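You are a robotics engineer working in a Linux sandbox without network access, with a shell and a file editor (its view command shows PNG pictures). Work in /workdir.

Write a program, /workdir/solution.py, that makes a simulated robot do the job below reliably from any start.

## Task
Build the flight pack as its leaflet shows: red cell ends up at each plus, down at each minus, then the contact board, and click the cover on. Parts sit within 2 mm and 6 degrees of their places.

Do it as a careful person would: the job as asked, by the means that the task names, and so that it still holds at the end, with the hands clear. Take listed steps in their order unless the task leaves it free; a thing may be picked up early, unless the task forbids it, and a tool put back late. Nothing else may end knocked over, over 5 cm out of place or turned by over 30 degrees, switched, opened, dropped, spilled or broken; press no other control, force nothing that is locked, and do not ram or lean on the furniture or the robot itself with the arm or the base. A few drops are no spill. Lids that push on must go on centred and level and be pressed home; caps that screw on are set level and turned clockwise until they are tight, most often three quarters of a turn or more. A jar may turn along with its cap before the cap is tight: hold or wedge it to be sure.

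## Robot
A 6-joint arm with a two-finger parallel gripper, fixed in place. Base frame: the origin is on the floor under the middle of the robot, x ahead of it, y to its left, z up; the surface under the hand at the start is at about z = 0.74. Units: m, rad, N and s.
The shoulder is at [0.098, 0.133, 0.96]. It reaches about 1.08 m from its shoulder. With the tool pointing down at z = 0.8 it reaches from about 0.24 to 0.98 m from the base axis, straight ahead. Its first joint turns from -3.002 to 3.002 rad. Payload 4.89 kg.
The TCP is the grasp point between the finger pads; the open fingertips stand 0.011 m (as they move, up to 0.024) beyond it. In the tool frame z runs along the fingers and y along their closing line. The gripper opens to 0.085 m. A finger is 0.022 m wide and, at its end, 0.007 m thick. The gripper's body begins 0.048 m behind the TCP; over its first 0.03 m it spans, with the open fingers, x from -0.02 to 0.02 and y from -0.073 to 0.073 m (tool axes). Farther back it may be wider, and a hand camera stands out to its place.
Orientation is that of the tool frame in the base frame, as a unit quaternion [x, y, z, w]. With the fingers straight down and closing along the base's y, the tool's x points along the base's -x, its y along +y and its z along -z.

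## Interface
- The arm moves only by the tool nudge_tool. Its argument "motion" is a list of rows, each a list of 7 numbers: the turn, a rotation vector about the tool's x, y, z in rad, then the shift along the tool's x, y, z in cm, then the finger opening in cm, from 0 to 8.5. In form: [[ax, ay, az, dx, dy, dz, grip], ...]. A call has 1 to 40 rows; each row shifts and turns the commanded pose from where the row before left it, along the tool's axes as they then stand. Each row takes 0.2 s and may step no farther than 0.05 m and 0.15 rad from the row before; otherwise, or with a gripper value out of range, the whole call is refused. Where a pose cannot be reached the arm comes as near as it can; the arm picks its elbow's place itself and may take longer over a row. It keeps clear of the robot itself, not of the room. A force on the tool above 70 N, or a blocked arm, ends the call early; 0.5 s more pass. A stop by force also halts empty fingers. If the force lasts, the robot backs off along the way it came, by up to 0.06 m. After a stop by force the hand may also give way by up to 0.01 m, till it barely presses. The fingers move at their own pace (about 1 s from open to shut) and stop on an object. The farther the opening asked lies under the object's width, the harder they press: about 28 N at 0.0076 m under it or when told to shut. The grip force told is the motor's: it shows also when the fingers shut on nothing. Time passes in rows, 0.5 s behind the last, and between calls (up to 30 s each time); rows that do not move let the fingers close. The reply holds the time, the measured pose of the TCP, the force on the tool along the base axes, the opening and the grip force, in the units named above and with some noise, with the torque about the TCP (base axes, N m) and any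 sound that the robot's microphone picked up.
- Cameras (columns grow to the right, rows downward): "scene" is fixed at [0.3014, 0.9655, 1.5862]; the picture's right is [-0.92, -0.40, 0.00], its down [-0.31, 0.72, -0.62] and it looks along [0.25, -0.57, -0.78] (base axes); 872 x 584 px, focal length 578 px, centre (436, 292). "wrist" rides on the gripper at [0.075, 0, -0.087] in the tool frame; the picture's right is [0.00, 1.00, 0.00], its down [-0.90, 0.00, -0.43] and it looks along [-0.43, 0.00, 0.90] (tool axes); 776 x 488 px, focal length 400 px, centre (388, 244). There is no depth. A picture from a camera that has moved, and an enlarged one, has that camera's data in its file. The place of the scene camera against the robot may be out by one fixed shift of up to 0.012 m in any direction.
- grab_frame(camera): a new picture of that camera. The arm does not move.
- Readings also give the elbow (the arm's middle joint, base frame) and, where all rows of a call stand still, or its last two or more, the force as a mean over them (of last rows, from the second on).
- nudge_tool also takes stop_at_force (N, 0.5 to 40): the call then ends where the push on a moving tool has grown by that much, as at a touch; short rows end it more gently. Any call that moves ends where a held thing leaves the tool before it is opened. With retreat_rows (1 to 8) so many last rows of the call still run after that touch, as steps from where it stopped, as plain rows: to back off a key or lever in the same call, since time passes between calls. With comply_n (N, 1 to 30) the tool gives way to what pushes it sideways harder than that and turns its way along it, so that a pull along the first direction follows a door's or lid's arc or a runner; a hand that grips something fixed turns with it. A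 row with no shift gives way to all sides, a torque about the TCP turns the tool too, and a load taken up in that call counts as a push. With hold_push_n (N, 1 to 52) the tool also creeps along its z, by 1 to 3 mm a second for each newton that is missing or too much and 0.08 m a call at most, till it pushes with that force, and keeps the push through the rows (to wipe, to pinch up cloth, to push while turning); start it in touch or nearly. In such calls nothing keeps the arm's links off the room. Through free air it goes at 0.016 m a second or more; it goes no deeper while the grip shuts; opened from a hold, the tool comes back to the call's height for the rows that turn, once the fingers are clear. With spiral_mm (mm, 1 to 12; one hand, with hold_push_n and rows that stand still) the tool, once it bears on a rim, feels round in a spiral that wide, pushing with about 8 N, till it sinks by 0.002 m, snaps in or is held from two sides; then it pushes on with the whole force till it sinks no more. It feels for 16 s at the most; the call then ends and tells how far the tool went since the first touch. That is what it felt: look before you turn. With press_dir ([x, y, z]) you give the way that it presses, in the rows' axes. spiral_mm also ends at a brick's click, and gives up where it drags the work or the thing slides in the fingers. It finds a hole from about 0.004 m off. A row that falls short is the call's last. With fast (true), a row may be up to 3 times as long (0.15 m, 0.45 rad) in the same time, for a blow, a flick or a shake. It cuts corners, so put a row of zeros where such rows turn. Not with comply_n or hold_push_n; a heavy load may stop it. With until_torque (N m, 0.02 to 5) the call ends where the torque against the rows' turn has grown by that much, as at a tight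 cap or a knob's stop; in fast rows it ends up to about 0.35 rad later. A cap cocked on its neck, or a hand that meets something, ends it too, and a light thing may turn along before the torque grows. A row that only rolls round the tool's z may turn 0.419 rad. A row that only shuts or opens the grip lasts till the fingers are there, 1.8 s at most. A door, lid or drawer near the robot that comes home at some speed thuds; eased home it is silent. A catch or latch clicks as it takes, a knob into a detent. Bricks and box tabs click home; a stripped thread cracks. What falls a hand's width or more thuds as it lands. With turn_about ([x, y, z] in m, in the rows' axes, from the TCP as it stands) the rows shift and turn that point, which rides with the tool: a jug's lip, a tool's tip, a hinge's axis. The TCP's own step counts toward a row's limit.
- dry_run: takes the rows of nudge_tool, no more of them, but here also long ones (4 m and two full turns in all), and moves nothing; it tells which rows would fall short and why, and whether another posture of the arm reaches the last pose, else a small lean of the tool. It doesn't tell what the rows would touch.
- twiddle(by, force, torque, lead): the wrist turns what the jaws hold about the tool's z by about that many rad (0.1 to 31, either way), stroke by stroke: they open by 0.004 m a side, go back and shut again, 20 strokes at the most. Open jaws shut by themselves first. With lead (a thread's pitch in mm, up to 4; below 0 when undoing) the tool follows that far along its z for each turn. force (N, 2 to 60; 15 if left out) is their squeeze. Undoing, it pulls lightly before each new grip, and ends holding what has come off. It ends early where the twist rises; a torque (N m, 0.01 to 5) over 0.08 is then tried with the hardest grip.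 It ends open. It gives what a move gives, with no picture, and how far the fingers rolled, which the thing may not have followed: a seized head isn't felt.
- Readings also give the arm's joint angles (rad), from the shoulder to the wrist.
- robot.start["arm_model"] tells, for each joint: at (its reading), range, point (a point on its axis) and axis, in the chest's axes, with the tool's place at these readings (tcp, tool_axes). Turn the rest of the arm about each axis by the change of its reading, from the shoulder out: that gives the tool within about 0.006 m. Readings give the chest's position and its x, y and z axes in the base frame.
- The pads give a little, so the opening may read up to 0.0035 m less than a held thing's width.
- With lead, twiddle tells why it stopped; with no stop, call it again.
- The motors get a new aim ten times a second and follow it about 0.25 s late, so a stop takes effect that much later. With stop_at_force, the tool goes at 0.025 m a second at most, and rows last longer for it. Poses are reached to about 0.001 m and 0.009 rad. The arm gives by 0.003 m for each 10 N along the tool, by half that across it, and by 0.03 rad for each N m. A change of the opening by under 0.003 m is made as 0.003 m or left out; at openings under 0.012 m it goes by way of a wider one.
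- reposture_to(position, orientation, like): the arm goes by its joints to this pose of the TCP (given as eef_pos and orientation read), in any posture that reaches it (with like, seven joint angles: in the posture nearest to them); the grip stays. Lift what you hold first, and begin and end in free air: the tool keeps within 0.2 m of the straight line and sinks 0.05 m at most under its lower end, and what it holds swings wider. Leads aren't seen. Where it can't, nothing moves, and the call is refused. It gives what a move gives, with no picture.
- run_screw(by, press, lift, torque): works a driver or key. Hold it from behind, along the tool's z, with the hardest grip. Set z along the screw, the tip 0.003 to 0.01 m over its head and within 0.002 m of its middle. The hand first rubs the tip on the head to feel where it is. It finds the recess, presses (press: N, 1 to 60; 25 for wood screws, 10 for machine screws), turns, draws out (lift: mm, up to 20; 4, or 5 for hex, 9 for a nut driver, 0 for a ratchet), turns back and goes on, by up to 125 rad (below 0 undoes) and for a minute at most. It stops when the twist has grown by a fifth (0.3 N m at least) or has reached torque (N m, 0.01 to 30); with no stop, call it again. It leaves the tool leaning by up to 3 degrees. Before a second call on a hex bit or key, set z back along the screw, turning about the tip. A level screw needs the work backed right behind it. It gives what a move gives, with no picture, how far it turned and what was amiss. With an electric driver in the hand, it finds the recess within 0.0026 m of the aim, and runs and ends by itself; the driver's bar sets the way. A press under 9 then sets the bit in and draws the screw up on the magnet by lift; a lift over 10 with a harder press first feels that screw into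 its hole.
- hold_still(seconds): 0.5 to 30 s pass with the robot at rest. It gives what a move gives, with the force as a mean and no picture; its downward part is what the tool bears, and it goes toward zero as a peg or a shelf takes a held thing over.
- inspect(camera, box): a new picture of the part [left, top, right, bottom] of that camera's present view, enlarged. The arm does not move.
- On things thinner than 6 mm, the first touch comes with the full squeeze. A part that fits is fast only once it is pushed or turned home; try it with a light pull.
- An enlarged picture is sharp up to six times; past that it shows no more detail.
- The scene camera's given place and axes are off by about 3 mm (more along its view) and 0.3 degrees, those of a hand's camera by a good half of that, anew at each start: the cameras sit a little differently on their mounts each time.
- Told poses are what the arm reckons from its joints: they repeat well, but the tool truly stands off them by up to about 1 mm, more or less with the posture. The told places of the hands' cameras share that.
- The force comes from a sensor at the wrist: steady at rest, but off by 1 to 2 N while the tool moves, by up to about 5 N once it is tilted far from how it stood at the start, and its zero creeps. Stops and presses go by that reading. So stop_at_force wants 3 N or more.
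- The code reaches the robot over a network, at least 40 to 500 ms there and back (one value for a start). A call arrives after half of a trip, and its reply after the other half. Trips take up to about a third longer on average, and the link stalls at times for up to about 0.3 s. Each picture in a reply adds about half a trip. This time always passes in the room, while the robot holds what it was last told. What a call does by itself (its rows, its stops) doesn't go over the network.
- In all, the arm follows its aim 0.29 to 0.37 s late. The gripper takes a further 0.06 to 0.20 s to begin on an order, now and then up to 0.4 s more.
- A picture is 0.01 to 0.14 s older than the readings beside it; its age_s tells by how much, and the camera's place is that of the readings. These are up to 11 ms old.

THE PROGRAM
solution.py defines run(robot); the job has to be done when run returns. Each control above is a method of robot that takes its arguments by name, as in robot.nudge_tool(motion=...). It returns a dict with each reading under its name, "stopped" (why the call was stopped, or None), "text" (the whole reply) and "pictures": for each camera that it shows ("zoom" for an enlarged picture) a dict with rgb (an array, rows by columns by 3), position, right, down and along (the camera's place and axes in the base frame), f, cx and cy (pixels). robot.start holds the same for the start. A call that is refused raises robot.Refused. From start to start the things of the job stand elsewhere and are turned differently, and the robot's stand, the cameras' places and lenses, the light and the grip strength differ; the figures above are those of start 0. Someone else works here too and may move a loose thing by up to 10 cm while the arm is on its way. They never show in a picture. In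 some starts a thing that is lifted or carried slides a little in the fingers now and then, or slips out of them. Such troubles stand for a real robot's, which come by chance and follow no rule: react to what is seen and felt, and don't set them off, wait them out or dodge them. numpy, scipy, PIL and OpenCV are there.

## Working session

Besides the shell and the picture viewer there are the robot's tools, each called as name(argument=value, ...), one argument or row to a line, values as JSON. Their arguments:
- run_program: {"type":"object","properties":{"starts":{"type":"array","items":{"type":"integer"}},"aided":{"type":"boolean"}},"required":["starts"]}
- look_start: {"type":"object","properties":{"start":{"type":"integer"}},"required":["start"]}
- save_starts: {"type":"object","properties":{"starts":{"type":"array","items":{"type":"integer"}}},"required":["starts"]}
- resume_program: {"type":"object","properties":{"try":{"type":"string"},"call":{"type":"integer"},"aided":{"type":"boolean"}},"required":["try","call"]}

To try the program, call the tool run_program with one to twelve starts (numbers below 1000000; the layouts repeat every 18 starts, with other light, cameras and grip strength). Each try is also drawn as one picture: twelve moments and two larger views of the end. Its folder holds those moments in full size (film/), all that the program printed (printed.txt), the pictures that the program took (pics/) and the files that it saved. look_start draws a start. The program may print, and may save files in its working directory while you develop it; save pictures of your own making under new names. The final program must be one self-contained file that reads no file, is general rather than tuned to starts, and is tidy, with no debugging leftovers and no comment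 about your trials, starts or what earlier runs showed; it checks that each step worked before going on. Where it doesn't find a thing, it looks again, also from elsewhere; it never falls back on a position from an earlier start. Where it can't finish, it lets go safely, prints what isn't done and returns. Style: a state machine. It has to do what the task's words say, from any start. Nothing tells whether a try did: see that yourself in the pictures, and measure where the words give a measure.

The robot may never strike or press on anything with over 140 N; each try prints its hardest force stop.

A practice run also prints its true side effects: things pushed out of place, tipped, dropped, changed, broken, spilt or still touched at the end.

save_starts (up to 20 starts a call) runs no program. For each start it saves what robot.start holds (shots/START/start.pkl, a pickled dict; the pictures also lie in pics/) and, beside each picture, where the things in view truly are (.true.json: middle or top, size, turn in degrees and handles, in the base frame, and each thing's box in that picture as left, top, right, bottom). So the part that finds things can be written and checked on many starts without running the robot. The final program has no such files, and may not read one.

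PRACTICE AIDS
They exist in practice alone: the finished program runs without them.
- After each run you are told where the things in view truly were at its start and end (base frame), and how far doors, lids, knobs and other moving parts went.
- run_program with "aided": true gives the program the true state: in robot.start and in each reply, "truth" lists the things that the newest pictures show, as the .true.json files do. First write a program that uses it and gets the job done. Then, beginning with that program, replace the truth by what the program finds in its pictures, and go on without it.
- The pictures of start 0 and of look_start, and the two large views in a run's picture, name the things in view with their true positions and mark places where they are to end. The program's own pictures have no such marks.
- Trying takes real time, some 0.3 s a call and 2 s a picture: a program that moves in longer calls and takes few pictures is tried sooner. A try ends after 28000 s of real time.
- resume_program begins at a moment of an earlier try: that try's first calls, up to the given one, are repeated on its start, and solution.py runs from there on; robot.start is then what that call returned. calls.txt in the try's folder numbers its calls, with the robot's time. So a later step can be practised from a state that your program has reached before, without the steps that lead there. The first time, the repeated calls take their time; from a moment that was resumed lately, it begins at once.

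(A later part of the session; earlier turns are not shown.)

```bash
cd /workdir && ls && wc -l src/*.py && cat src/p1_geometry.py && cat src/p4_arm.py
```

```text
base.py
build.py
g1.py
g2.py
g3.py
g4.py
geo.py
mont.py
pics
rp.py
runs
shots
sol.py
solution.py
src
start0
t1.py
t10.py
t2.py
t3.py
t4.py
t5.py
t6.py
t7.py
t8.py
t9.py
tmp
   26 src/dev.py
  120 src/p1_geometry.py
  317 src/p2_vision.py
  216 src/p3_find.py
  209 src/p4_arm.py
  267 src/p5_world.py
  387 src/p6_job.py
   19 src/sv.py
 1561 total
"""Builds the flight pack: twelve cells in the leaflet's order, the contact board, the cover.

The job is a state machine (class Job). Every part is found by fitting its outline to pictures,
measured again in the hand, put in under a force guard, and checked before the next step.
Lengths are in metres and angles in radians unless a factor MM or DEG says otherwise.
"""
from collections import namedtuple
from enum import Enum
from functools import lru_cache
from itertools import product

import cv2
import numpy as np
from scipy import ndimage
from scipy.spatial.transform import Rotation

MM = 1e-3
DEG = np.pi / 180
X, Y, Z = np.eye(3)

# The bench and the patch of it that is searched, measured from the middle of the case.
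BENCH_Z = 0.74
PATCH = np.array([[-0.26, 0.36], [-0.52, 0.48]])

# Cell: origin in its middle, z towards the red end.
CELL_RADIUS = 10.5 * MM
CELL_HALF = 35 * MM

# Case: origin in the middle of its top face, x from the thick pin to the thin pin.
CASE_HEIGHT = 50 * MM
CASE_HALF = np.array([90, 29]) * MM
STEP_HALF = np.array([86.7, 25.7]) * MM
LEDGE_Z = -10 * MM
SOCKETS = np.array([[(column - 2.5) * 24.5, (row - 0.5) * 24.5, 0]
                    for column in range(6) for row in range(2)]) * MM
SOCKET_DEPTH = 46 * MM
SEATED_TOP = 2 * CELL_HALF - SOCKET_DEPTH
PIN_X = 81.25 * MM
PIN_TOP = 33 * MM
MARK_Z = -22.7 * MM

# Board: origin in the middle of its top face, x from the wide hole to the narrow hole.
BOARD_HALF = np.array([86.4, 24.9]) * MM
BOARD_THICKNESS = 2.8 * MM
BLOCK = (np.array([0, 0, 6.1]) * MM, np.array([25, 13, 6.1]) * MM)
PLUG = (np.array([-58, 0, 4]) * MM, np.array([6, 10, 4]) * MM)

# Cover: origin in the middle of its top face, x along the label's text.
COVER_HALF = np.array([90, 29]) * MM
COVER_HEIGHT = 54 * MM
LABEL_HALF = np.array([65, 22]) * MM


# ---------------------------------------------------------------------------- geometry

def unit(v):
    v = np.asarray(v, float)
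    return v / np.maximum(np.linalg.norm(v, axis=-1, keepdims=True), 1e-12)


def turn(rotation_vector):
    return cv2.Rodrigues(np.asarray(rotation_vector, float))[0]


def turn_vector(matrix):
    return Rotation.from_matrix(matrix).as_rotvec()


def heading(angle):
    return np.array([np.cos(angle), np.sin(angle), 0.0])


class Pose:
    """A position p with axes R (as columns)."""

    def __init__(self, p=(0, 0, 0), R=np.eye(3)):
        self.p = np.array(p, float)
        self.R = np.array(R, float)

    def __matmul__(self, other):
        return Pose(self.world(other.p), self.R @ other.R)

    def inverse(self):
        return Pose(-self.p @ self.R, self.R.T)

    def world(self, points):
        return np.asarray(points) @ self.R.T + self.p

    def local(self, points):
        return (np.asarray(points) - self.p) @ self.R

    def shifted(self, offset):
        return Pose(self.p + offset, self.R)

    def nudged(self, change):
        """Shifted along and turned about its own axes by the six numbers of change."""
        return self @ Pose(change[:3], turn(change[3:6]))

    def offset_from(self, other):
        """The distance and the angle between two poses."""
        return np.linalg.norm(self.p - other.p), np.linalg.norm(turn_vector(other.R.T @ self.R))


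HALF_TURN = Pose(R=turn(np.pi * Z))
CORNERS = np.array([[i, j, k] for i in (-1, 1) for j in (-1, 1) for k in (-1, 1)])


def box_corners(pose, middle, half):
    return pose.world(middle + CORNERS * half)


def behind_box(points, eye, middle, half):
    """Which points a box hides from the eye."""
    ray = eye - points
    ray[np.abs(ray) < 1e-9] = 1e-9
    low, high = (middle - half - points) / ray, (middle + half - points) / ray
    enter, leave = np.minimum(low, high).max(axis=1), np.maximum(low, high).min(axis=1)
    return (leave > np.maximum(enter, 0)) & (enter < 1)


# ---------------------------------------------------------------------------- the arm

DOWN = np.diag([-1.0, 1.0, -1.0])
SHOULDER = np.array([0.06, 0, 0.96])
SHOULDER_OFFSET, WRIST_LINK, HAND_LENGTH = 0.134, 0.1, 0.242
FULL_OPENING = 85 * MM
FINGER_HALF = 11 * MM
TRAVEL_Z = BENCH_Z + 0.115
CALIBRATION_VIEWS = 4

# Angles of a tool pose (base turn, pitch, side lean, roll) and the arm's first wrist joint.
Posture = namedtuple("Posture", "angles wrist stretch")


def posture(pose):
    centre = pose.p - HAND_LENGTH * pose.R[:, 2] - SHOULDER
    radius = max(np.hypot(centre[0], centre[1]), SHOULDER_OFFSET)
    base = np.arctan2(centre[1], centre[0]) - np.arcsin(SHOULDER_OFFSET / radius)
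    lateral = heading(base + np.pi / 2)
    wrist = centre - WRIST_LINK * unit(np.cross(pose.R[:, 2], lateral)) - SHOULDER_OFFSET * lateral
    angles = Rotation.from_matrix(turn(-base * Z) @ pose.R @ DOWN).as_euler("YXZ")
    return Posture(np.array([base, *angles]), SHOULDER + wrist, np.linalg.norm(wrist))


def reachable(pose):
    (_, pitch, side, roll), wrist, stretch = posture(pose)
    return (0.25 < stretch < 0.8 and abs(pitch) < 75 * DEG and abs(side) < 66 * DEG and abs(roll) < 2.9
            and wrist[2] > BENCH_Z + 0.17)


def between(start, end, step):
    """Poses from start to end, on a straight line, that keep the wrist's roll within its range."""
    first, last = posture(start).angles, posture(end).angles
    count = int(max(np.linalg.norm(end.p - start.p) / step, np.abs(last - first).sum() / 0.14)) + 1
    for share in np.arange(1, count + 1) / count:
        base, *angles = first + share * (last - first)
        yield Pose(start.p + share * (end.p - start.p),
                   turn(base * Z) @ Rotation.from_euler("YXZ", angles).as_matrix() @ DOWN)


def tip_depth(gap):
    """How far the fingertips stand beyond the TCP at an opening."""
    return (0.94 * np.sqrt(58 ** 2 - (gap / MM / 2 - 4.5) ** 2) - 30.2) * MM


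def hand_parts(gap):
    """The hand as convex parts, each given by eight corners in the tool's frame; fingers first."""
    def part(x, near_y, near_z, far_y, far_z):
        ends = {-1: (far_y, far_z), 1: (near_y, near_z)}
        return np.array([[x[int(i > 0)], ends[k][0][int(j > 0)], ends[k][1]] for i, j, k in CORNERS]) * MM

    def block(x, y, z):
        return part(x, y, z[1], y, z[0])

    inner, tip = gap / MM / 2, tip_depth(gap) / MM
    finger = [block((-11, 11), (inner, inner + 7.5), (tip - 38, tip)),
              block((-7, 7), (inner + 7, inner + 14), (tip - 38, tip - 6)),
              part((-11, 11), (inner + 2, inner + 14), tip - 35, (inner, inner + 24), tip - 45),
              part((-14, 14), (inner, inner + 32), tip - 44, (inner, 73), -72)]
    body = [block((-20, 20), (-73, 73), (-100, -70)),
            block((-20, 20), (-43, 43), (-70, -48)),
            block((-45, 45), (-45, 45), (-290, -95)),
            block((38, 101), (-21, 21), (-122, -78)),
            block((-61, -37), (-17, 17), (-121, -83))]
    return finger + [corners * (1, -1, 1) for corners in finger] + body


FINGER_PARTS = 8


def skin(corners, spacing):
    """Points all over the faces of a part with eight corners."""
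    counts = [int(np.linalg.norm(corners[i] - corners[0]) / spacing) + 2 for i in (4, 2, 1)]
    shares = np.array(list(product(*(np.linspace(-1, 1, count) for count in counts))))
    shares = shares[np.abs(shares).max(axis=1) == 1]
    return np.prod(1 + shares[:, None] * CORNERS, axis=2) / 8 @ corners


@lru_cache(maxsize=None)
def hand_points(gap):
    return np.concatenate([skin(corners, 6 * MM if index < FINGER_PARTS else 16 * MM)
                           for index, corners in enumerate(hand_parts(gap))])


def viewpoint(target, distance, yaw, lean=0.0):
    """A tool pose from which the wrist camera has the target in open view, or None.

    The tool leans away from the robot by lean, or by more where the arm's reach asks for it.
    """
    outward = unit((target - SHOULDER) * (1, 1, 0))
    sight = WRIST_MOUNT.world(distance * unit([0, -0.22, 1]))
    for angle in np.arange(lean, 50 * DEG, 5 * DEG):
        axes = turn(angle * np.cross(outward, Z)) @ turn(yaw * Z) @ DOWN
        pose = Pose(target - axes @ sight, axes)
        if reachable(pose):
            return pose
    return None


class Arm:
    """Moves the tool in the base frame and takes wrist pictures.

    aim is the commanded pose, pose the measured one, and load the corners of what is held,
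    in the tool's frame.
    """

    def __init__(self, robot):
        self.robot = robot
        self.camera = Camera()
        self.camera_offsets = []
        self.opening = FULL_OPENING
        self.load = np.zeros((0, 3))
        self.note(robot.start)
        self.aim = self.pose

    def note(self, reply):
        self.pose = Pose(reply["eef_pos"], Rotation.from_quat(reply["orientation"]).as_matrix())
        self.gap = reply["finger_gap"]
        self.force = np.array(reply["wrist_force"])
        self.stopped = reply["stopped"]
        self.report = reply["text"]

    def follow(self, path, **guards):
        """Runs through the poses of a path; tells whether it got to the end without a stop."""
        for first in range(0, len(path), 40):
            rows = []
            for pose in path[first:first + 40]:
                step = self.aim.inverse() @ pose
                rows.append([*turn_vector(step.R).tolist(), *(100 * step.p).tolist(), 100 * self.opening])
                self.aim = pose
            self.note(self.robot.nudge_tool(motion=rows, **guards))
            distance, angle = self.aim.offset_from(self.pose)
            if self.stopped or distance > 12 * MM or angle > 5 * DEG:
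                self.aim = self.pose
                return False
        self.keep_aim_close()
        return True

    def keep_aim_close(self):
        """The arm takes its aim in coarse steps, so the reckoned aim is tied to the measured pose."""
        self.aim = Pose(self.pose.p + np.clip(self.aim.p - self.pose.p, -0.6 * MM, 0.6 * MM),
                        turn(np.clip(turn_vector(self.aim.R @ self.pose.R.T), -0.005, 0.005)) @ self.pose.R)

    def move(self, target, step=0.04, **guards):
        return self.follow(list(between(self.aim, target, step)), **guards)

    def raised(self, pose):
        """The pose lifted as far as it takes for hand and load to pass over everything on the bench."""
        body = np.concatenate([*hand_parts(self.opening), self.load])
        return pose.shifted(Z * max(0, TRAVEL_Z - pose.world(body)[:, 2].min()))

    def travel(self, target):
        """Straight up, across, and straight down to the target."""
        start, end = self.raised(self.aim), self.raised(target)
        path = [self.raised(pose) for pose in between(start, end, 0.04)]
        if start.p[2] > self.aim.p[2] + MM:
            path = [*between(self.aim, start, 0.025), start, *path]
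        if end.p[2] > target.p[2] + MM:
            path = [*path, end, *between(end, target, 0.025)]
        return self.follow(path)

    def align(self, target, point):
        """Moves to the target so that a point of the tool's frame ends as near as it can to its place."""
        place = target.world(point)
        arrived = self.move(target, 0.015)
        for _ in range(3):
            twist = turn_vector(target.R @ self.pose.R.T)
            twist[np.abs(twist) < 0.0055] = 0
            shift = place - Pose(self.pose.p, turn(twist) @ self.pose.R).world(point)
            shift[np.abs(shift) < (0.55 * MM, 0.55 * MM, 2 * MM)] = 0
            if not arrived or not (twist.any() or shift.any()):
                break
            arrived = self.follow([Pose(self.aim.p + shift, turn(twist) @ self.aim.R)])
        return arrived

    def lower(self, depth, force):
        """Sinks straight down, and stops early where the push has grown by force."""
        return self.move(self.aim.shifted(-depth * Z), 5 * MM, stop_at_force=force)

    def grip(self, opening):
        self.opening = opening
        self.follow([self.aim])

    def look(self, points=None):
        """A wrist picture, enlarged around the given points, with the fingers masked out."""
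        if points is None:
            picture = self.robot.grab_frame(camera="wrist")["pictures"]["wrist"]
        else:
            picture = self.robot.inspect(camera="wrist", box=self.box_around(points))["pictures"]["zoom"]
        view = View(picture, self.camera)
        nominal = self.pose @ WRIST_MOUNT
        self.camera_offsets.append([*(view.told.p - nominal.p), *turn_vector(view.told.R @ nominal.R.T)])
        if len(self.camera_offsets) <= CALIBRATION_VIEWS:
            offset = np.mean(self.camera_offsets, axis=0)
            self.camera.told_shift, self.camera.told_turn = offset[:3], turn(offset[3:])
        for corners in hand_parts(self.gap)[:FINGER_PARTS]:
            view.hide(view.tool.world(corners), int(view.focal * 0.015))
        return view

    def box_around(self, points):
        lens = self.robot.start["pictures"]["wrist"]
        local = (self.pose @ WRIST_MOUNT).local(points)
        pixels = local[:, :2] / np.maximum(local[:, 2:], 0.01) * lens["f"] + (lens["cx"], lens["cy"])
        size = np.array(lens["rgb"].shape[1::-1])
        low = np.clip(pixels.min(axis=0) - 15, 0, size - 100)
        high = np.clip(pixels.max(axis=0) + 15, low + 100, size)
        return [int(value) for value in (*low, *high)]
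```

```bash
cd /workdir && cat src/p6_job.py
```

```text
# ---------------------------------------------------------------------------- the job

State = Enum("State", "FIND_CASE CALIBRATE CHECK_PACK SURVEY CHOOSE LOOK_CLOSELY GRASP CARRY MEASURE "
                      "INSERT_CELL LAY_BOARD FIT_COVER PRESS_COVER SET_DOWN RECOVER FINISH DONE")

MOST_SETBACKS = 25
TOUCH = 6.0
SQUEEZE = 11 * MM
MOST_CELL_DROP = SOCKET_DEPTH - 11 * MM

# Spots to look at, from the middle of the case, with the tool's yaw and lean in degrees.
SURVEY_ROUNDS = (
    [(-0.07, y, 0, 15) for y in (-0.3, -0.1, 0.1, 0.3)] + [(0.07, y, 0, 0) for y in (0.3, 0.1, -0.1, -0.3)],
    [(x, y, 90, 0) for x, y in ((-0.1, -0.35), (0.12, -0.2), (-0.1, -0.05), (0.12, 0.1), (-0.1, 0.25))],
    [(x, y, -60, 0) for x, y in ((0.1, 0.3), (-0.12, 0.2), (0.1, 0), (-0.12, -0.2), (0.1, -0.35))],
)


class Setback(Exception):
    """A step did not work; the job looks round again and goes on from what it finds."""


def red_up_in(socket):
    """The leaflet's order: pairs of plus and minus in turn, from the thick pin on."""
    return socket // 2 % 2 == 0


def yaw_of(tool):
    return np.arctan2(-tool.R[0, 1], tool.R[1, 1])


class Job:
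    """Each state is a method of the same name that returns the next state."""

    def __init__(self, robot):
        self.robot = robot
        self.arm = Arm(robot)
        self.search = self.search_views()
        self.bench = None
        self.plan = None
        self.to_pack = False
        self.holding = False
        self.surveyed = False
        self.doubted = False
        self.failed_picks = []
        self.setbacks = 0
        self.complete = False

    def run(self):
        state = State.FIND_CASE
        while state is not State.DONE:
            try:
                state = getattr(self, state.name.lower())()
            except (Setback, self.robot.Refused) as trouble:
                print(f"{state.name}: {trouble}")
                self.setbacks += 1
                state = State.DONE if state is State.FINISH else State.RECOVER

    # ------------------------------------------------------------------------ helpers

    def travel(self, target):
        if target is None or not self.arm.travel(target):
            raise Setback(f"the hand did not get there ({self.arm.stopped or 'out of reach'})")

    def look_at(self, target, distance, yaw=0.0, lean=0.0, around=None):
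        self.travel(viewpoint(target, distance, yaw, lean) or viewpoint(target, distance, 0.0, lean))
        return self.arm.look(around)

    def look_at_pack(self, distance, yaw=0.0, lean=0.0):
        case = self.bench.case
        return self.look_at(case.p, distance, yaw, lean, box_corners(case, 0, np.array([108, 45, 45]) * MM))

    def still_held(self):
        self.holding = abs(self.arm.gap - self.plan.part.width) < 5 * MM
        if not self.holding:
            raise Setback(f"the {self.plan.part.name} is not in the fingers")

    def let_go(self, play=RELEASE_PLAY):
        self.arm.grip(min(FULL_OPENING, self.arm.gap + play))
        self.holding = False
        self.arm.load = np.zeros((0, 3))

    def usual_tool(self):
        """The tool over the case, closing across it, with the camera towards the last sockets."""
        return self.bench.case @ Pose(R=tool_axes(-Y, -Z))

    def wanted(self):
        """The kind of part that goes in next, and for a cell its socket."""
        empty = self.bench.empty_sockets()
        return (Cell, empty[0]) if empty else (Cover if self.bench.in_pack else Board, None)

    def height_over_goal(self):
        return (self.arm.pose @ self.plan.grip.inverse()).p[2] - self.plan.goal.p[2]

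    def hover(self, height, point):
        """Brings a point of the held part exactly over its goal, at a height above it."""
        plan = self.plan
        arrived = self.arm.align((plan.goal @ plan.grip).shifted(height * Z), plan.grip.local(point))
        self.still_held()
        if not arrived:
            raise Setback(f"the {plan.part.name} did not get over its place")

    # ------------------------------------------------------------------------ finding the pack

    def search_views(self):
        yield View(self.robot.start["pictures"]["scene"], Camera())
        for x, y in ((0.6, 0.35), (0.55, 0.0), (0.5, 0.6), (0.55, -0.35), (0.75, 0.3), (0.4, 0.25)):
            pose = viewpoint(np.array([x, y, BENCH_Z]), 0.45, 0.0)
            if pose and self.arm.travel(pose):
                yield View(self.robot.grab_frame(camera="wrist")["pictures"]["wrist"], Camera())
                yield View(self.robot.grab_frame(camera="scene")["pictures"]["scene"], Camera())

    def find_case(self):
        self.arm.opening = 0.0
        self.bench = None
        for view in self.search:
            case = match_case(view)
            if case:
                self.bench = Bench(case)
                return State.CALIBRATE
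        return State.FINISH

    def calibrate(self):
        """Measures the case and the wrist camera's mount together, and reads the marks."""
        bench, outline = self.bench, case_outline(range(len(SOCKETS)))
        views = [self.look_at_pack(0.24)]
        bench.case = match_case(views[0])
        if bench.case is None:
            return State.FIND_CASE
        views += [self.look_at_pack(0.17, yaw * DEG) for yaw in (90, -90)]
        bench.case, support = fit_outline(views, outline, bench.case, [5, 5, 0, 0, 0, 3, 1.5, 1.5, 2.5, .3, .3, .3],
                                          [6, 4, 2, 1, 1], self.arm.camera)
        for yaw, lean in ((0, 30), (-40, 35), (40, 35)):
            case = by_marks(self.look_at_pack(0.22, yaw * DEG, lean * DEG), bench.case)
            if case and support > 0.5:
                bench.case = case
                return State.SURVEY
        return State.FIND_CASE

    def check_pack(self):
        """Looks at what sits in the pack, and at where the case now stands in its nest."""
        bench = self.bench
        view = self.look_at_pack(0.21)
        bench.in_pack = []
        for kind in (Cover, Board):
            part = kind(bench.case @ kind.in_pack)
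            part.pose, support = part.refit([view])
            distance, angle = part.pose.offset_from(bench.case @ kind.in_pack)
            note(kind.name, support, (bench.case @ kind.in_pack).local(part.pose.p) / MM, angle / DEG)
            if support > 0.6 and distance < 4 * MM and angle < 4 * DEG and not bench.empty_sockets():
                bench.in_pack = [part]
                self.complete = kind is Cover
                return State.FINISH if self.complete else State.CHOOSE
        for socket in range(len(SOCKETS)):
            cell = red_end_forward([view], bench.seat(socket, True))
            top = standing_cell_outline(np.sign(cell.R[2, 2]) * (SOCKET_DEPTH + 8 * MM))
            filled = fit_outline([view], top, cell, [0.6, 0.6, 0.5, 0, 0, 0], [2, 1.5]).support
            rim = fit_outline([view], lambda eye: [socket_rim(socket)], bench.case, [0.6, 0.6, 0, 0, 0, 0], [2, 1.5])
            note(socket, filled, rim.support, cell.R[2, 2], end=" | ")
            if filled > 0.55:
                bench.seated[socket] = bool(cell.R[2, 2] > 0)
            elif rim.support > 0.55:
                bench.seated.pop(socket, None)
        bench.case = self.refit_case(view)
        note("case", bench.case.p / MM, yaw_of(bench.case) / DEG, sorted(bench.seated))
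        return State.CHOOSE

    def refit_case(self, view):
        bench = self.bench
        for solid in bench.pack_solids() + [solid for part in bench.loose for solid in part.solids()
                                            if solid[:, 2].max() > bench.case.p[2]]:
            view.hide(solid)
        case, support = fit_outline([view], case_outline(bench.empty_sockets()), bench.case,
                                    [0.5, 0.5, 0, 0, 0, 0.3], [2.5, 1.5, 1])
        return case if support > 0.5 else bench.case

    def survey(self):
        """Finds the loose parts, with more rounds of pictures while any of them is missing."""
        bench, views = self.bench, []
        self.arm.opening = 0.0
        for spots in SURVEY_ROUNDS:
            for x, y, yaw, lean in spots:
                target = np.array([bench.case.p[0] + x, bench.case.p[1] + y, BENCH_Z])
                views.append(self.look_at(target, 0.42, yaw * DEG, lean * DEG))
            cells = [] if bench.in_pack else find_cells(views, bench.case, bench.seated_cells())
            board = None if bench.in_pack else find_board(views, bench.case)
            cover = find_cover(views, bench.case)
            bench.loose = [kind(pose) for kind, poses in ((Cell, cells), (Board, [board]), (Cover, [cover]))
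                           for pose in poses if pose]
            note("survey", len(cells), bool(board), bool(cover))
            if len(cells) >= len(bench.empty_sockets()) and (board or bench.in_pack) and cover:
                break
        bench.map_floor(views)
        self.surveyed = True
        return State.CHOOSE

    # ------------------------------------------------------------------------ taking a part

    def plan_for(self, part, grips, goals, most_drop, low_things):
        def untried(grip):
            offsets = [(part.pose @ grip).offset_from(failed) for failed in self.failed_picks]
            return not any(distance < 6 * MM and angle < 20 * DEG for distance, angle in offsets)

        return plan_transfer(self.bench.terrain(part, low_things), part,
                             [(cost, grip) for cost, grip in grips if untried(grip)],
                             goals, most_drop, self.usual_tool())

    def plan_to_pack(self, part, low_things=True):
        kind, socket = self.wanted()
        if kind is not Cell:
            return self.plan_for(part, part.grips(), [self.bench.case @ kind.in_pack], 0, low_things)
        red_up = red_up_in(socket)
        return self.plan_for(part, part.grips(1 if red_up else -1), Cell.spins(self.bench.seat(socket, red_up)),
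                             MOST_CELL_DROP, low_things)

    def plan_to_lay_down(self, cell, low_things=True):
        """A way to lay a cell on a free spot, turned so that it can be taken to the pack from there."""
        spot = self.bench.free_spot() + CELL_RADIUS * Z
        onward = [self.plan_to_pack(Cell(cell_at(spot, heading(yaw * DEG)))) for yaw in range(0, 360, 30)]
        grips = [*cell.grips(1), *cell.grips(-1)] if stands(cell.pose) else list(cell.grips())
        for then in sorted(filter(None, onward), key=lambda plan: plan.cost)[:4]:
            plan = self.plan_for(cell, grips, Cell.spins(then.part.pose), 4 * MM, low_things)
            if plan:
                return plan
        return None

    def choose(self):
        """Picks the next part and a way to take it: straight to the pack if there is one."""
        kind, socket = self.wanted()
        parts = [part for part in self.bench.loose if isinstance(part, kind)]
        options = [(True, parts)]
        if kind is Cell:
            lying = [cell for cell in parts if not stands(cell.pose)]
            ready = [cell for cell in parts if stands(cell.pose) and (cell.pose.R[2, 2] > 0) == red_up_in(socket)]
            options = [(True, ready), (True, lying), (False, lying), (False, [] if ready or lying else parts)]
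        for low_things, (to_pack, parts) in product((True, False) if self.surveyed else (True,), options):
            planner = self.plan_to_pack if to_pack else self.plan_to_lay_down
            plans = [plan for plan in (planner(part, low_things) for part in parts) if plan]
            if plans:
                self.plan = min(plans, key=lambda plan: plan.cost + np.linalg.norm(plan.part.pose.p - self.bench.case.p))
                self.to_pack = to_pack
                note("plan", kind.name, socket, to_pack, self.plan.part.pose.p, self.plan.cost, self.plan.drop)
                return State.LOOK_CLOSELY
        if not self.surveyed:
            return State.SURVEY
        if self.failed_picks:
            self.failed_picks = []
            return State.CHOOSE
        print(f"No {kind.name} was found that the hand can take.")
        return State.FINISH

    def look_closely(self):
        """Measures the part from nearby, and makes sure that nothing round it has been moved."""
        part, grip = self.plan.part, self.plan.grip
        self.arm.opening = part.opening
        yaw = yaw_of(part.pose @ grip)
        distance = 0.2 if isinstance(part, Cell) else 0.21
        steps = (0,) if isinstance(part, Cell) and stands(part.pose) else (-0.05, 0.05)
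        views = [self.look_at(part.pose.p + step * heading(yaw + np.pi / 2), distance, yaw) for step in steps]
        changed = not self.doubted and any(self.bench.changed_near(view, part.pose.p) for view in views)
        pose, support = part.refit(views)
        note("close", support, (pose.p - part.pose.p) / MM, changed)
        if support < 0.5 or pose.offset_from(part.pose)[0] > 5 * MM:
            raise Setback(f"the {part.name} is not where it was")
        if changed:
            self.doubted = True
            raise Setback(f"something has come to stand near the {part.name}")
        part.pose = pose
        return State.GRASP

    def grasp(self):
        arm, part = self.arm, self.plan.part
        tool = part.pose @ self.plan.grip
        self.surveyed = self.doubted = False
        self.travel(arm.raised(tool))
        if not arm.move(tool, 5 * MM, stop_at_force=TOUCH) and arm.pose.offset_from(tool)[0] > 3 * MM:
            self.failed_picks.append(tool)
            raise Setback(f"the fingers met something on the way to the {part.name}")
        arm.grip(part.width - SQUEEZE)
        note("grip", arm.gap / MM, (arm.pose.p - tool.p) / MM, arm.force)
        self.failed_picks.append(tool)
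        self.still_held()
        self.failed_picks.pop()
        self.bench.loose.remove(part)
        self.plan = self.plan._replace(grip=part.pose.inverse() @ arm.pose)
        arm.load = self.plan.grip.local(np.concatenate(part.shape))
        return State.CARRY

    def carry(self):
        arrived = self.arm.travel(self.arm.raised(self.plan.goal @ self.plan.grip))
        self.still_held()
        if not arrived:
            raise Setback(f"the {self.plan.part.name} did not get to its place")
        return State.MEASURE

    def measure(self):
        """Finds how the part sits in the fingers, and fits the rest of the plan to that."""
        arm, bench, plan = self.arm, self.bench, self.plan
        view = arm.look()
        pose, support = plan.part.fit_in_hand(view, plan.grip)
        grip = pose.inverse() @ view.tool
        change = plan.grip @ grip.inverse()
        note("held", support, change.p / MM, turn_vector(change.R) / DEG)
        if support < 0.45:
            raise Setback(f"the {plan.part.name} can't be made out in the fingers")
        arm.load = grip.local(np.concatenate(plan.part.shape))
        self.plan = plan._replace(grip=grip)
        if not self.to_pack:
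            return State.SET_DOWN
        return {Cell: State.INSERT_CELL, Board: State.LAY_BOARD, Cover: State.FIT_COVER}[type(plan.part)]

    # ------------------------------------------------------------------------ putting parts in

    def insert_cell(self):
        arm, plan = self.arm, self.plan
        option = best_goal(self.bench.terrain(), plan.part, plan.grip, Cell.spins(plan.goal), MOST_CELL_DROP, arm.pose)
        if option is None:
            raise Setback("the cell sits too askew in the fingers")
        self.plan = plan._replace(goal=option[1], drop=option[2] + MM)
        foot = -np.sign(plan.goal.R[2, 2]) * CELL_HALF * Z
        self.travel((self.plan.goal @ plan.grip).shifted((2 * CELL_HALF + 12 * MM) * Z))
        self.hover(SOCKET_DEPTH + 4 * MM, foot)
        note("hover", ((arm.pose @ plan.grip.inverse()).world(foot) - self.plan.goal.world(foot)) / MM)
        arm.lower(self.height_over_goal() - self.plan.drop, TOUCH)
        note("lowered", self.height_over_goal() / MM, self.plan.drop / MM, arm.force)
        self.still_held()
        if self.height_over_goal() > SOCKET_DEPTH - 6 * MM:
            raise Setback("the cell did not enter its socket")
        self.let_go()
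        return State.CHECK_PACK

    def lay_board(self):
        arm = self.arm
        self.hover(PIN_TOP - SEATED_TOP + 6 * MM, np.zeros(3))
        arm.lower(self.height_over_goal() + 3 * MM, TOUCH)
        note("lowered", self.height_over_goal() / MM, arm.force)
        self.still_held()
        if self.height_over_goal() > 4 * MM:
            raise Setback("the board did not go over the pins")
        self.let_go()
        return State.CHECK_PACK

    def fit_cover(self):
        arm = self.arm
        self.hover(PIN_TOP - LEDGE_Z + 4 * MM, -COVER_HEIGHT * Z)
        for force in (TOUCH, 15, 30):
            arm.lower(self.height_over_goal() + 8 * MM, force)
            note("lowered", self.height_over_goal() / MM, arm.force, arm.report)
        self.let_go(12 * MM)
        return State.CHECK_PACK

    def set_down(self):
        """Lays the held part on the bench and lets go."""
        arm, plan = self.arm, self.plan
        arrived = arm.travel((plan.goal @ plan.grip).shifted(30 * MM * Z))
        if arrived:
            arm.lower(self.height_over_goal() + MM, TOUCH)
        note("set down", self.height_over_goal() / MM, arm.force)
        self.still_held()
        self.let_go(12 * MM)
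        plan.part.pose = at_rest(plan.goal) if isinstance(plan.part, Cell) else plan.goal
        self.bench.loose.append(plan.part)
        return State.CHOOSE

    # ------------------------------------------------------------------------ troubles and the end

    def recover(self):
        if self.bench is None or self.setbacks > 2:
            return State.FINISH
        self.arm.grip(self.arm.gap + RELEASE_PLAY)
        self.holding = False
        self.arm.load = np.zeros((0, 3))
        self.check_pack()
        return State.SURVEY

    def finish(self):
        self.arm.travel(self.arm.raised(self.arm.aim).shifted(0.08 * Z))
        print("The pack is built." if self.complete else "Not done.")
        return State.DONE


def note(*values, end="\n"):
    print(*[np.round(v, 3 if np.abs(v).max() < 1 else 2) if isinstance(v, (float, np.ndarray)) else v for v in values], end=end)


def run(robot):
    Job(robot).run()
```

```bash
cd /workdir && cat src/p5_world.py
```

```text
# ---------------------------------------------------------------------------- the loose parts

def tool_axes(closing, forward):
    return np.stack([np.cross(closing, forward), closing, forward], axis=1)


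class Part:
    """A loose part. Its grips are tool poses in its own frame, each with a cost."""

    def __init__(self, pose):
        self.pose = pose

    def solids(self):
        return [self.pose.world(corners) for corners in self.shape]

    def refit(self, views):
        return fit_outline(views, self.outline, self.pose, [3, 3, 2, 2, 2, 3], [5, 3, 2, 1.5])

    def fit_in_hand(self, view, grip):
        """The part's pose in the fingers. It may have slid along the pads or turned between them."""
        tool = view.tool
        starts = [(0, 0, 0)] + [(x, z, angle) for x, z in ((0, 0), (0, 7), (6, 5), (-6, 5), (0, 14))
                                for angle in (0, -9, 9)][1:]
        best = Fit(tool @ grip.inverse(), 0.0)
        for x, z, angle in starts:
            guess = tool.nudged([x * MM, 0, z * MM, 0, angle * DEG, 0]) @ grip.inverse()
            fit = fit_outline([view], self.outline, guess, self.slack_in_hand, [5, 3, 2, 1, 1])
            best = max(best, fit, key=lambda fit: fit.support)
            if best.support > 0.8:
                break
        return best

    def grip_at(self, tips, closing, forward):
        return Pose(tips - tip_depth(self.width) * forward, tool_axes(closing, forward))


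class Cell(Part):
    name = "cell"
    width, opening = 2 * CELL_RADIUS, 35 * MM
    shape = [cell_hull(Pose())]
    outline = staticmethod(cell_outline)
    slack_in_hand = [2, 0.4, 4, 0.6, 3, 0]

    def refit(self, views):
        slack = [3, 3, 0.5, 0, 0, 0] if stands(self.pose) else [3, 3, 3, 4, 4, 0]
        return fit_cell(views, self.pose, slack, [5, 3, 2, 1.5])

    def grips(self, end=0):
        """Grips from the end that is to be on top (1: the red one), or across the middle (0)."""
        up = Z * (end or 1)
        slants = (0, 12, 20, 30, 45, 55) if end else (90, 75, 105, 60, 120)
        for spin, slant, side in product(range(0, 360, 15), np.array(slants) * DEG, (1, -1)):
            closing = heading(spin * DEG)
            across = np.cross(closing, up)
            forward = across * np.sin(slant) - up * np.cos(slant)
            lean = np.arccos(np.clip(-(self.pose.R @ forward)[2], -1, 1))
            if lean > 56 * DEG or (slant == 0 and side < 0):
                continue
            cost = (lean ** 2 + bool(end) * slant ** 2) / (35 * DEG) ** 2 + 5 * abs((self.pose.R @ closing)[2])
            depths = (20, 15, 27) if end else (35, 25, 45)
            for (rank, depth), shallow in product(enumerate(depths), (0, 1) if slant > 40 * DEG else (0,)):
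                past_axis = max(0, 8 * MM - FINGER_HALF * abs(np.cos(slant))) - 2.5 * MM * shallow
                grip = self.grip_at((CELL_HALF - depth * MM) * up + past_axis * across, side * closing, forward)
                seen_end_on = abs(unit(grip.world(WRIST_MOUNT.p))[2]) > np.cos(20 * DEG)
                yield cost + 0.5 * rank + shallow + 4 * seen_end_on, grip

    @staticmethod
    def spins(pose):
        return [pose.nudged([0, 0, 0, 0, 0, spin * DEG]) for spin in range(0, 360, 15)]

    def rests(self, spot):
        lying = [cell_at(spot + CELL_RADIUS * Z, heading(yaw * DEG)) for yaw in range(0, 360, 45)]
        standing = [cell_at(spot + CELL_HALF * Z, end * Z) for end in (1, -1)]
        return [pose for rest in lying + standing for pose in self.spins(rest)]


class Board(Part):
    name = "contact board"
    width, opening = 2 * BLOCK[1][0], 62 * MM
    shape = [box_corners(Pose(), -BOARD_THICKNESS / 2 * Z, [*BOARD_HALF, BOARD_THICKNESS / 2]),
             box_corners(Pose(), *BLOCK), box_corners(Pose(), *PLUG)]
    in_pack = Pose((SEATED_TOP + BOARD_THICKNESS) * Z)
    outline = staticmethod(board_outline)
    slack_in_hand = [0.5, 3, 3, 4, 1, 1]

    def grips(self):
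        """Grips on the ends of the black block, which leave both holes in the camera's view."""
        for slant, side in product(np.arange(-30, 31, 6) * DEG, (1, -1)):
            tips = (2 * MM + FINGER_HALF * abs(np.sin(slant))) * Z
            yield (slant / (15 * DEG)) ** 2, self.grip_at(tips, side * X, turn(slant * X) @ -Z)

    def rests(self, spot):
        return [Pose(spot + 2 * BOARD_THICKNESS * Z, turn(yaw * DEG * Z)) for yaw in (-90, 90)]


class Cover(Part):
    name = "cover"
    width, opening = 2 * COVER_HALF[1], 74 * MM
    shape = [box_corners(Pose(), -COVER_HEIGHT / 2 * Z, [*COVER_HALF, COVER_HEIGHT / 2])]
    in_pack = Pose((LEDGE_Z + COVER_HEIGHT) * Z)
    outline = staticmethod(cover_outline)
    slack_in_hand = [3, 0.5, 3, 0.3, 3, 0.5]

    def grips(self):
        for slant, along, side in product((0, -12, 12), (0, -15, 15, -30, 30), (1, -1)):
            yield (abs(slant) / 6 + abs(along) / 10,
                   self.grip_at(np.array([along, 0, -20]) * MM, side * Y, turn(slant * DEG * Y) @ -Z))

    def rests(self, spot):
        return [Pose(spot + COVER_HEIGHT * Z, turn(yaw * DEG * Z)) for yaw in (-90, 90)]


# ---------------------------------------------------------------------------- the bench

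def disc(radius):
    size = 2 * int(round(radius / MM)) + 1
    return cv2.getStructuringElement(cv2.MORPH_ELLIPSE, (size, size))


class Terrain:
    """Heights over the patch of bench, in millimetre squares."""

    def __init__(self, corner, heights):
        self.corner, self.heights = corner, heights
        self.widened = {}

    def squares(self, points):
        return np.round((points[..., :2] - self.corner) / MM).astype(np.int32)

    def at(self, image, points):
        index = np.clip(self.squares(points), 0, np.array(image.shape) - 1)
        return image[index[..., 0], index[..., 1]]

    def with_solids(self, solids):
        tops = np.zeros_like(self.heights)
        for corners in sorted(solids, key=lambda corners: corners[:, 2].max()):
            cv2.fillConvexPoly(tops, cv2.convexHull(self.squares(corners)[:, ::-1].copy()), corners[:, 2].max())
        return Terrain(self.corner, np.maximum(self.heights, tops))

    def lift_needed(self, points, margin):
        """How far the points must rise to clear everything that lies within margin to their sides."""
        if margin not in self.widened:
            self.widened[margin] = cv2.dilate(self.heights, disc(margin))
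        return (self.at(self.widened[margin], points) - points[:, 2]).max() + 1.5 * MM


class Bench:
    """What is known to stand on the bench and to sit in the pack."""

    LOW_THINGS = 26 * MM
    LEAFLET_SLOPE = 2.0

    def __init__(self, case):
        self.case = case
        self.seated = {}
        self.in_pack = []
        self.loose = []
        self.bare = self.floor = self.fixed_floor = None

    def seat(self, socket, red_up):
        return cell_at(self.case.world(SOCKETS[socket] + (SEATED_TOP - CELL_HALF) * Z), Z if red_up else -Z)

    def seated_cells(self):
        return [self.seat(socket, red_up) for socket, red_up in self.seated.items()]

    def empty_sockets(self):
        return [socket for socket in range(len(SOCKETS)) if socket not in self.seated]

    def pack_solids(self):
        pins = [box_corners(self.case, [side * PIN_X, 0, 0], [4 * MM, 4 * MM, PIN_TOP]) for side in (-1, 1)]
        parts = [solid for part in self.in_pack for solid in part.solids()]
        return pins + parts + [cell_hull(cell) for cell in self.seated_cells()]

    def solids(self, without=None):
        case = box_corners(self.case, -CASE_HEIGHT / 2 * Z, [*CASE_HALF, CASE_HEIGHT / 2])
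        return [case, *self.pack_solids(),
                *(solid for part in self.loose if part is not without for solid in part.solids())]

    def map_floor(self, views):
        """Where no picture shows bare bench there stands a known part, a low thing or the leaflet."""
        grid = patch_grid(self.case, BENCH_Z, MM)
        bare = np.zeros(grid.shape[:2], bool)
        for view in views:
            likeness, seen = view.sample(cv2.erode(bench_likeness(view), disc(MM)), grid)
            bare |= seen & (likeness > 0.5)
        bare = cv2.morphologyEx(bare.astype(np.uint8), cv2.MORPH_OPEN, disc(2 * MM))
        on_bench = np.zeros_like(bare)
        cv2.fillConvexPoly(on_bench, cv2.convexHull(cv2.findNonZero(bare)), 1)
        flat = Terrain(grid[0, 0, :2], np.zeros(bare.shape, np.float32))
        known = flat.with_solids([solid for part in self.loose for solid in part.solids()]).heights > 0
        covered = (1 - bare) & (1 - cv2.dilate(known.astype(np.uint8), disc(7 * MM)))
        behind = covered * (grid[..., 0] > self.case.p[0] + 0.12)
        leaflet = cv2.dilate(cv2.morphologyEx(behind, cv2.MORPH_OPEN, np.ones((90, 90))), np.ones((21, 61)))
        slope = (BENCH_Z + self.LEAFLET_SLOPE * MM * np.cumsum(leaflet, axis=0)).astype(np.float32)
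        low = cv2.morphologyEx(covered & on_bench, cv2.MORPH_OPEN, disc(2 * MM))
        self.bare = (1 - covered) & on_bench
        self.fixed_floor = Terrain(flat.corner, slope)
        self.floor = Terrain(flat.corner, np.maximum(slope, np.float32(BENCH_Z + self.LOW_THINGS * low)))

    def terrain(self, without=None, low_things=True):
        return (self.floor if low_things else self.fixed_floor).with_solids(self.solids(without))

    def free_spot(self):
        """The point of bare bench, within easy reach, that lies farthest from everything."""
        grid = patch_grid(self.case, BENCH_Z, MM)
        free = self.bare & (self.terrain().heights < BENCH_Z + MM)
        room = cv2.distanceTransform(np.pad(free, 1), cv2.DIST_L2, 5)[1:-1, 1:-1]
        reach = np.linalg.norm((grid - SHOULDER)[..., :2], axis=-1)
        room[(reach < 0.45) | (reach > 0.78)] = 0
        return grid[np.unravel_index(room.argmax(), room.shape)]

    def changed_near(self, view, point):
        """Whether a picture shows something on the bench near a point where it was bare."""
        spots = plane_grid(point[0] + np.array([-0.08, 0.08]), point[1] + np.array([-0.08, 0.08]), BENCH_Z, 3 * MM)
        strange = 1 - bench_likeness(view)
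        for solid in self.solids():
            strange[view.silhouette(solid, 10)] = 0
        values, seen = view.sample(strange, spots)
        was_bare = self.floor.at(cv2.erode(self.bare, disc(20 * MM)), spots) > 0
        return (seen & was_bare & (values > 0.7)).sum() > 25


# ---------------------------------------------------------------------------- planning

# goal is where the part is to rest, and drop how far above that the fingers have to let it go.
Plan = namedtuple("Plan", "part grip goal drop cost")

SIDE_MARGINS = ((7 * MM, 0), (4 * MM, 1), (2 * MM, 3))
RELEASE_PLAY = 7 * MM


def reachable_from_above(pose):
    return reachable(pose) and reachable(pose.shifted(0.11 * Z))


def best_goal(terrain, part, grip, goals, most_drop, near):
    """The cost, goal and drop at which the hand gets lowest, with a turn close to the tool pose near."""
    points = hand_points(part.width + RELEASE_PLAY)
    options = []
    for goal in goals:
        tool = goal @ grip
        drop = max(0.0, terrain.lift_needed(tool.world(points), 2 * MM))
        if drop <= most_drop and reachable_from_above(tool):
            options.append((drop / (20 * MM) + 0.5 * tool.offset_from(near)[1], goal, drop))
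    return min(options, key=lambda option: option[0], default=None)


def plan_transfer(terrain, part, grips, goals, most_drop, near):
    """The cheapest grip that is clear and within reach both at the part and at a goal, or None."""
    points = np.concatenate([hand_points(part.opening), hand_points(part.width)])
    picks = []
    for cost, grip in grips:
        tool = part.pose @ grip
        hand = tool.world(points)
        crowding = next((extra for margin, extra in SIDE_MARGINS if terrain.lift_needed(hand, margin) <= 0), None)
        if crowding is not None and reachable_from_above(tool):
            picks.append((cost + crowding + 0.1 * tool.offset_from(near)[1], grip))
    plans = []
    for cost, grip in sorted(picks, key=lambda pick: pick[0])[:60]:
        option = best_goal(terrain, part, grip, goals, most_drop, near)
        if option:
            plans.append(Plan(part, grip, option[1], option[2], cost + 0.3 * option[0]))
        if len(plans) == 4:
            break
    return min(plans, key=lambda plan: plan.cost, default=None)
```

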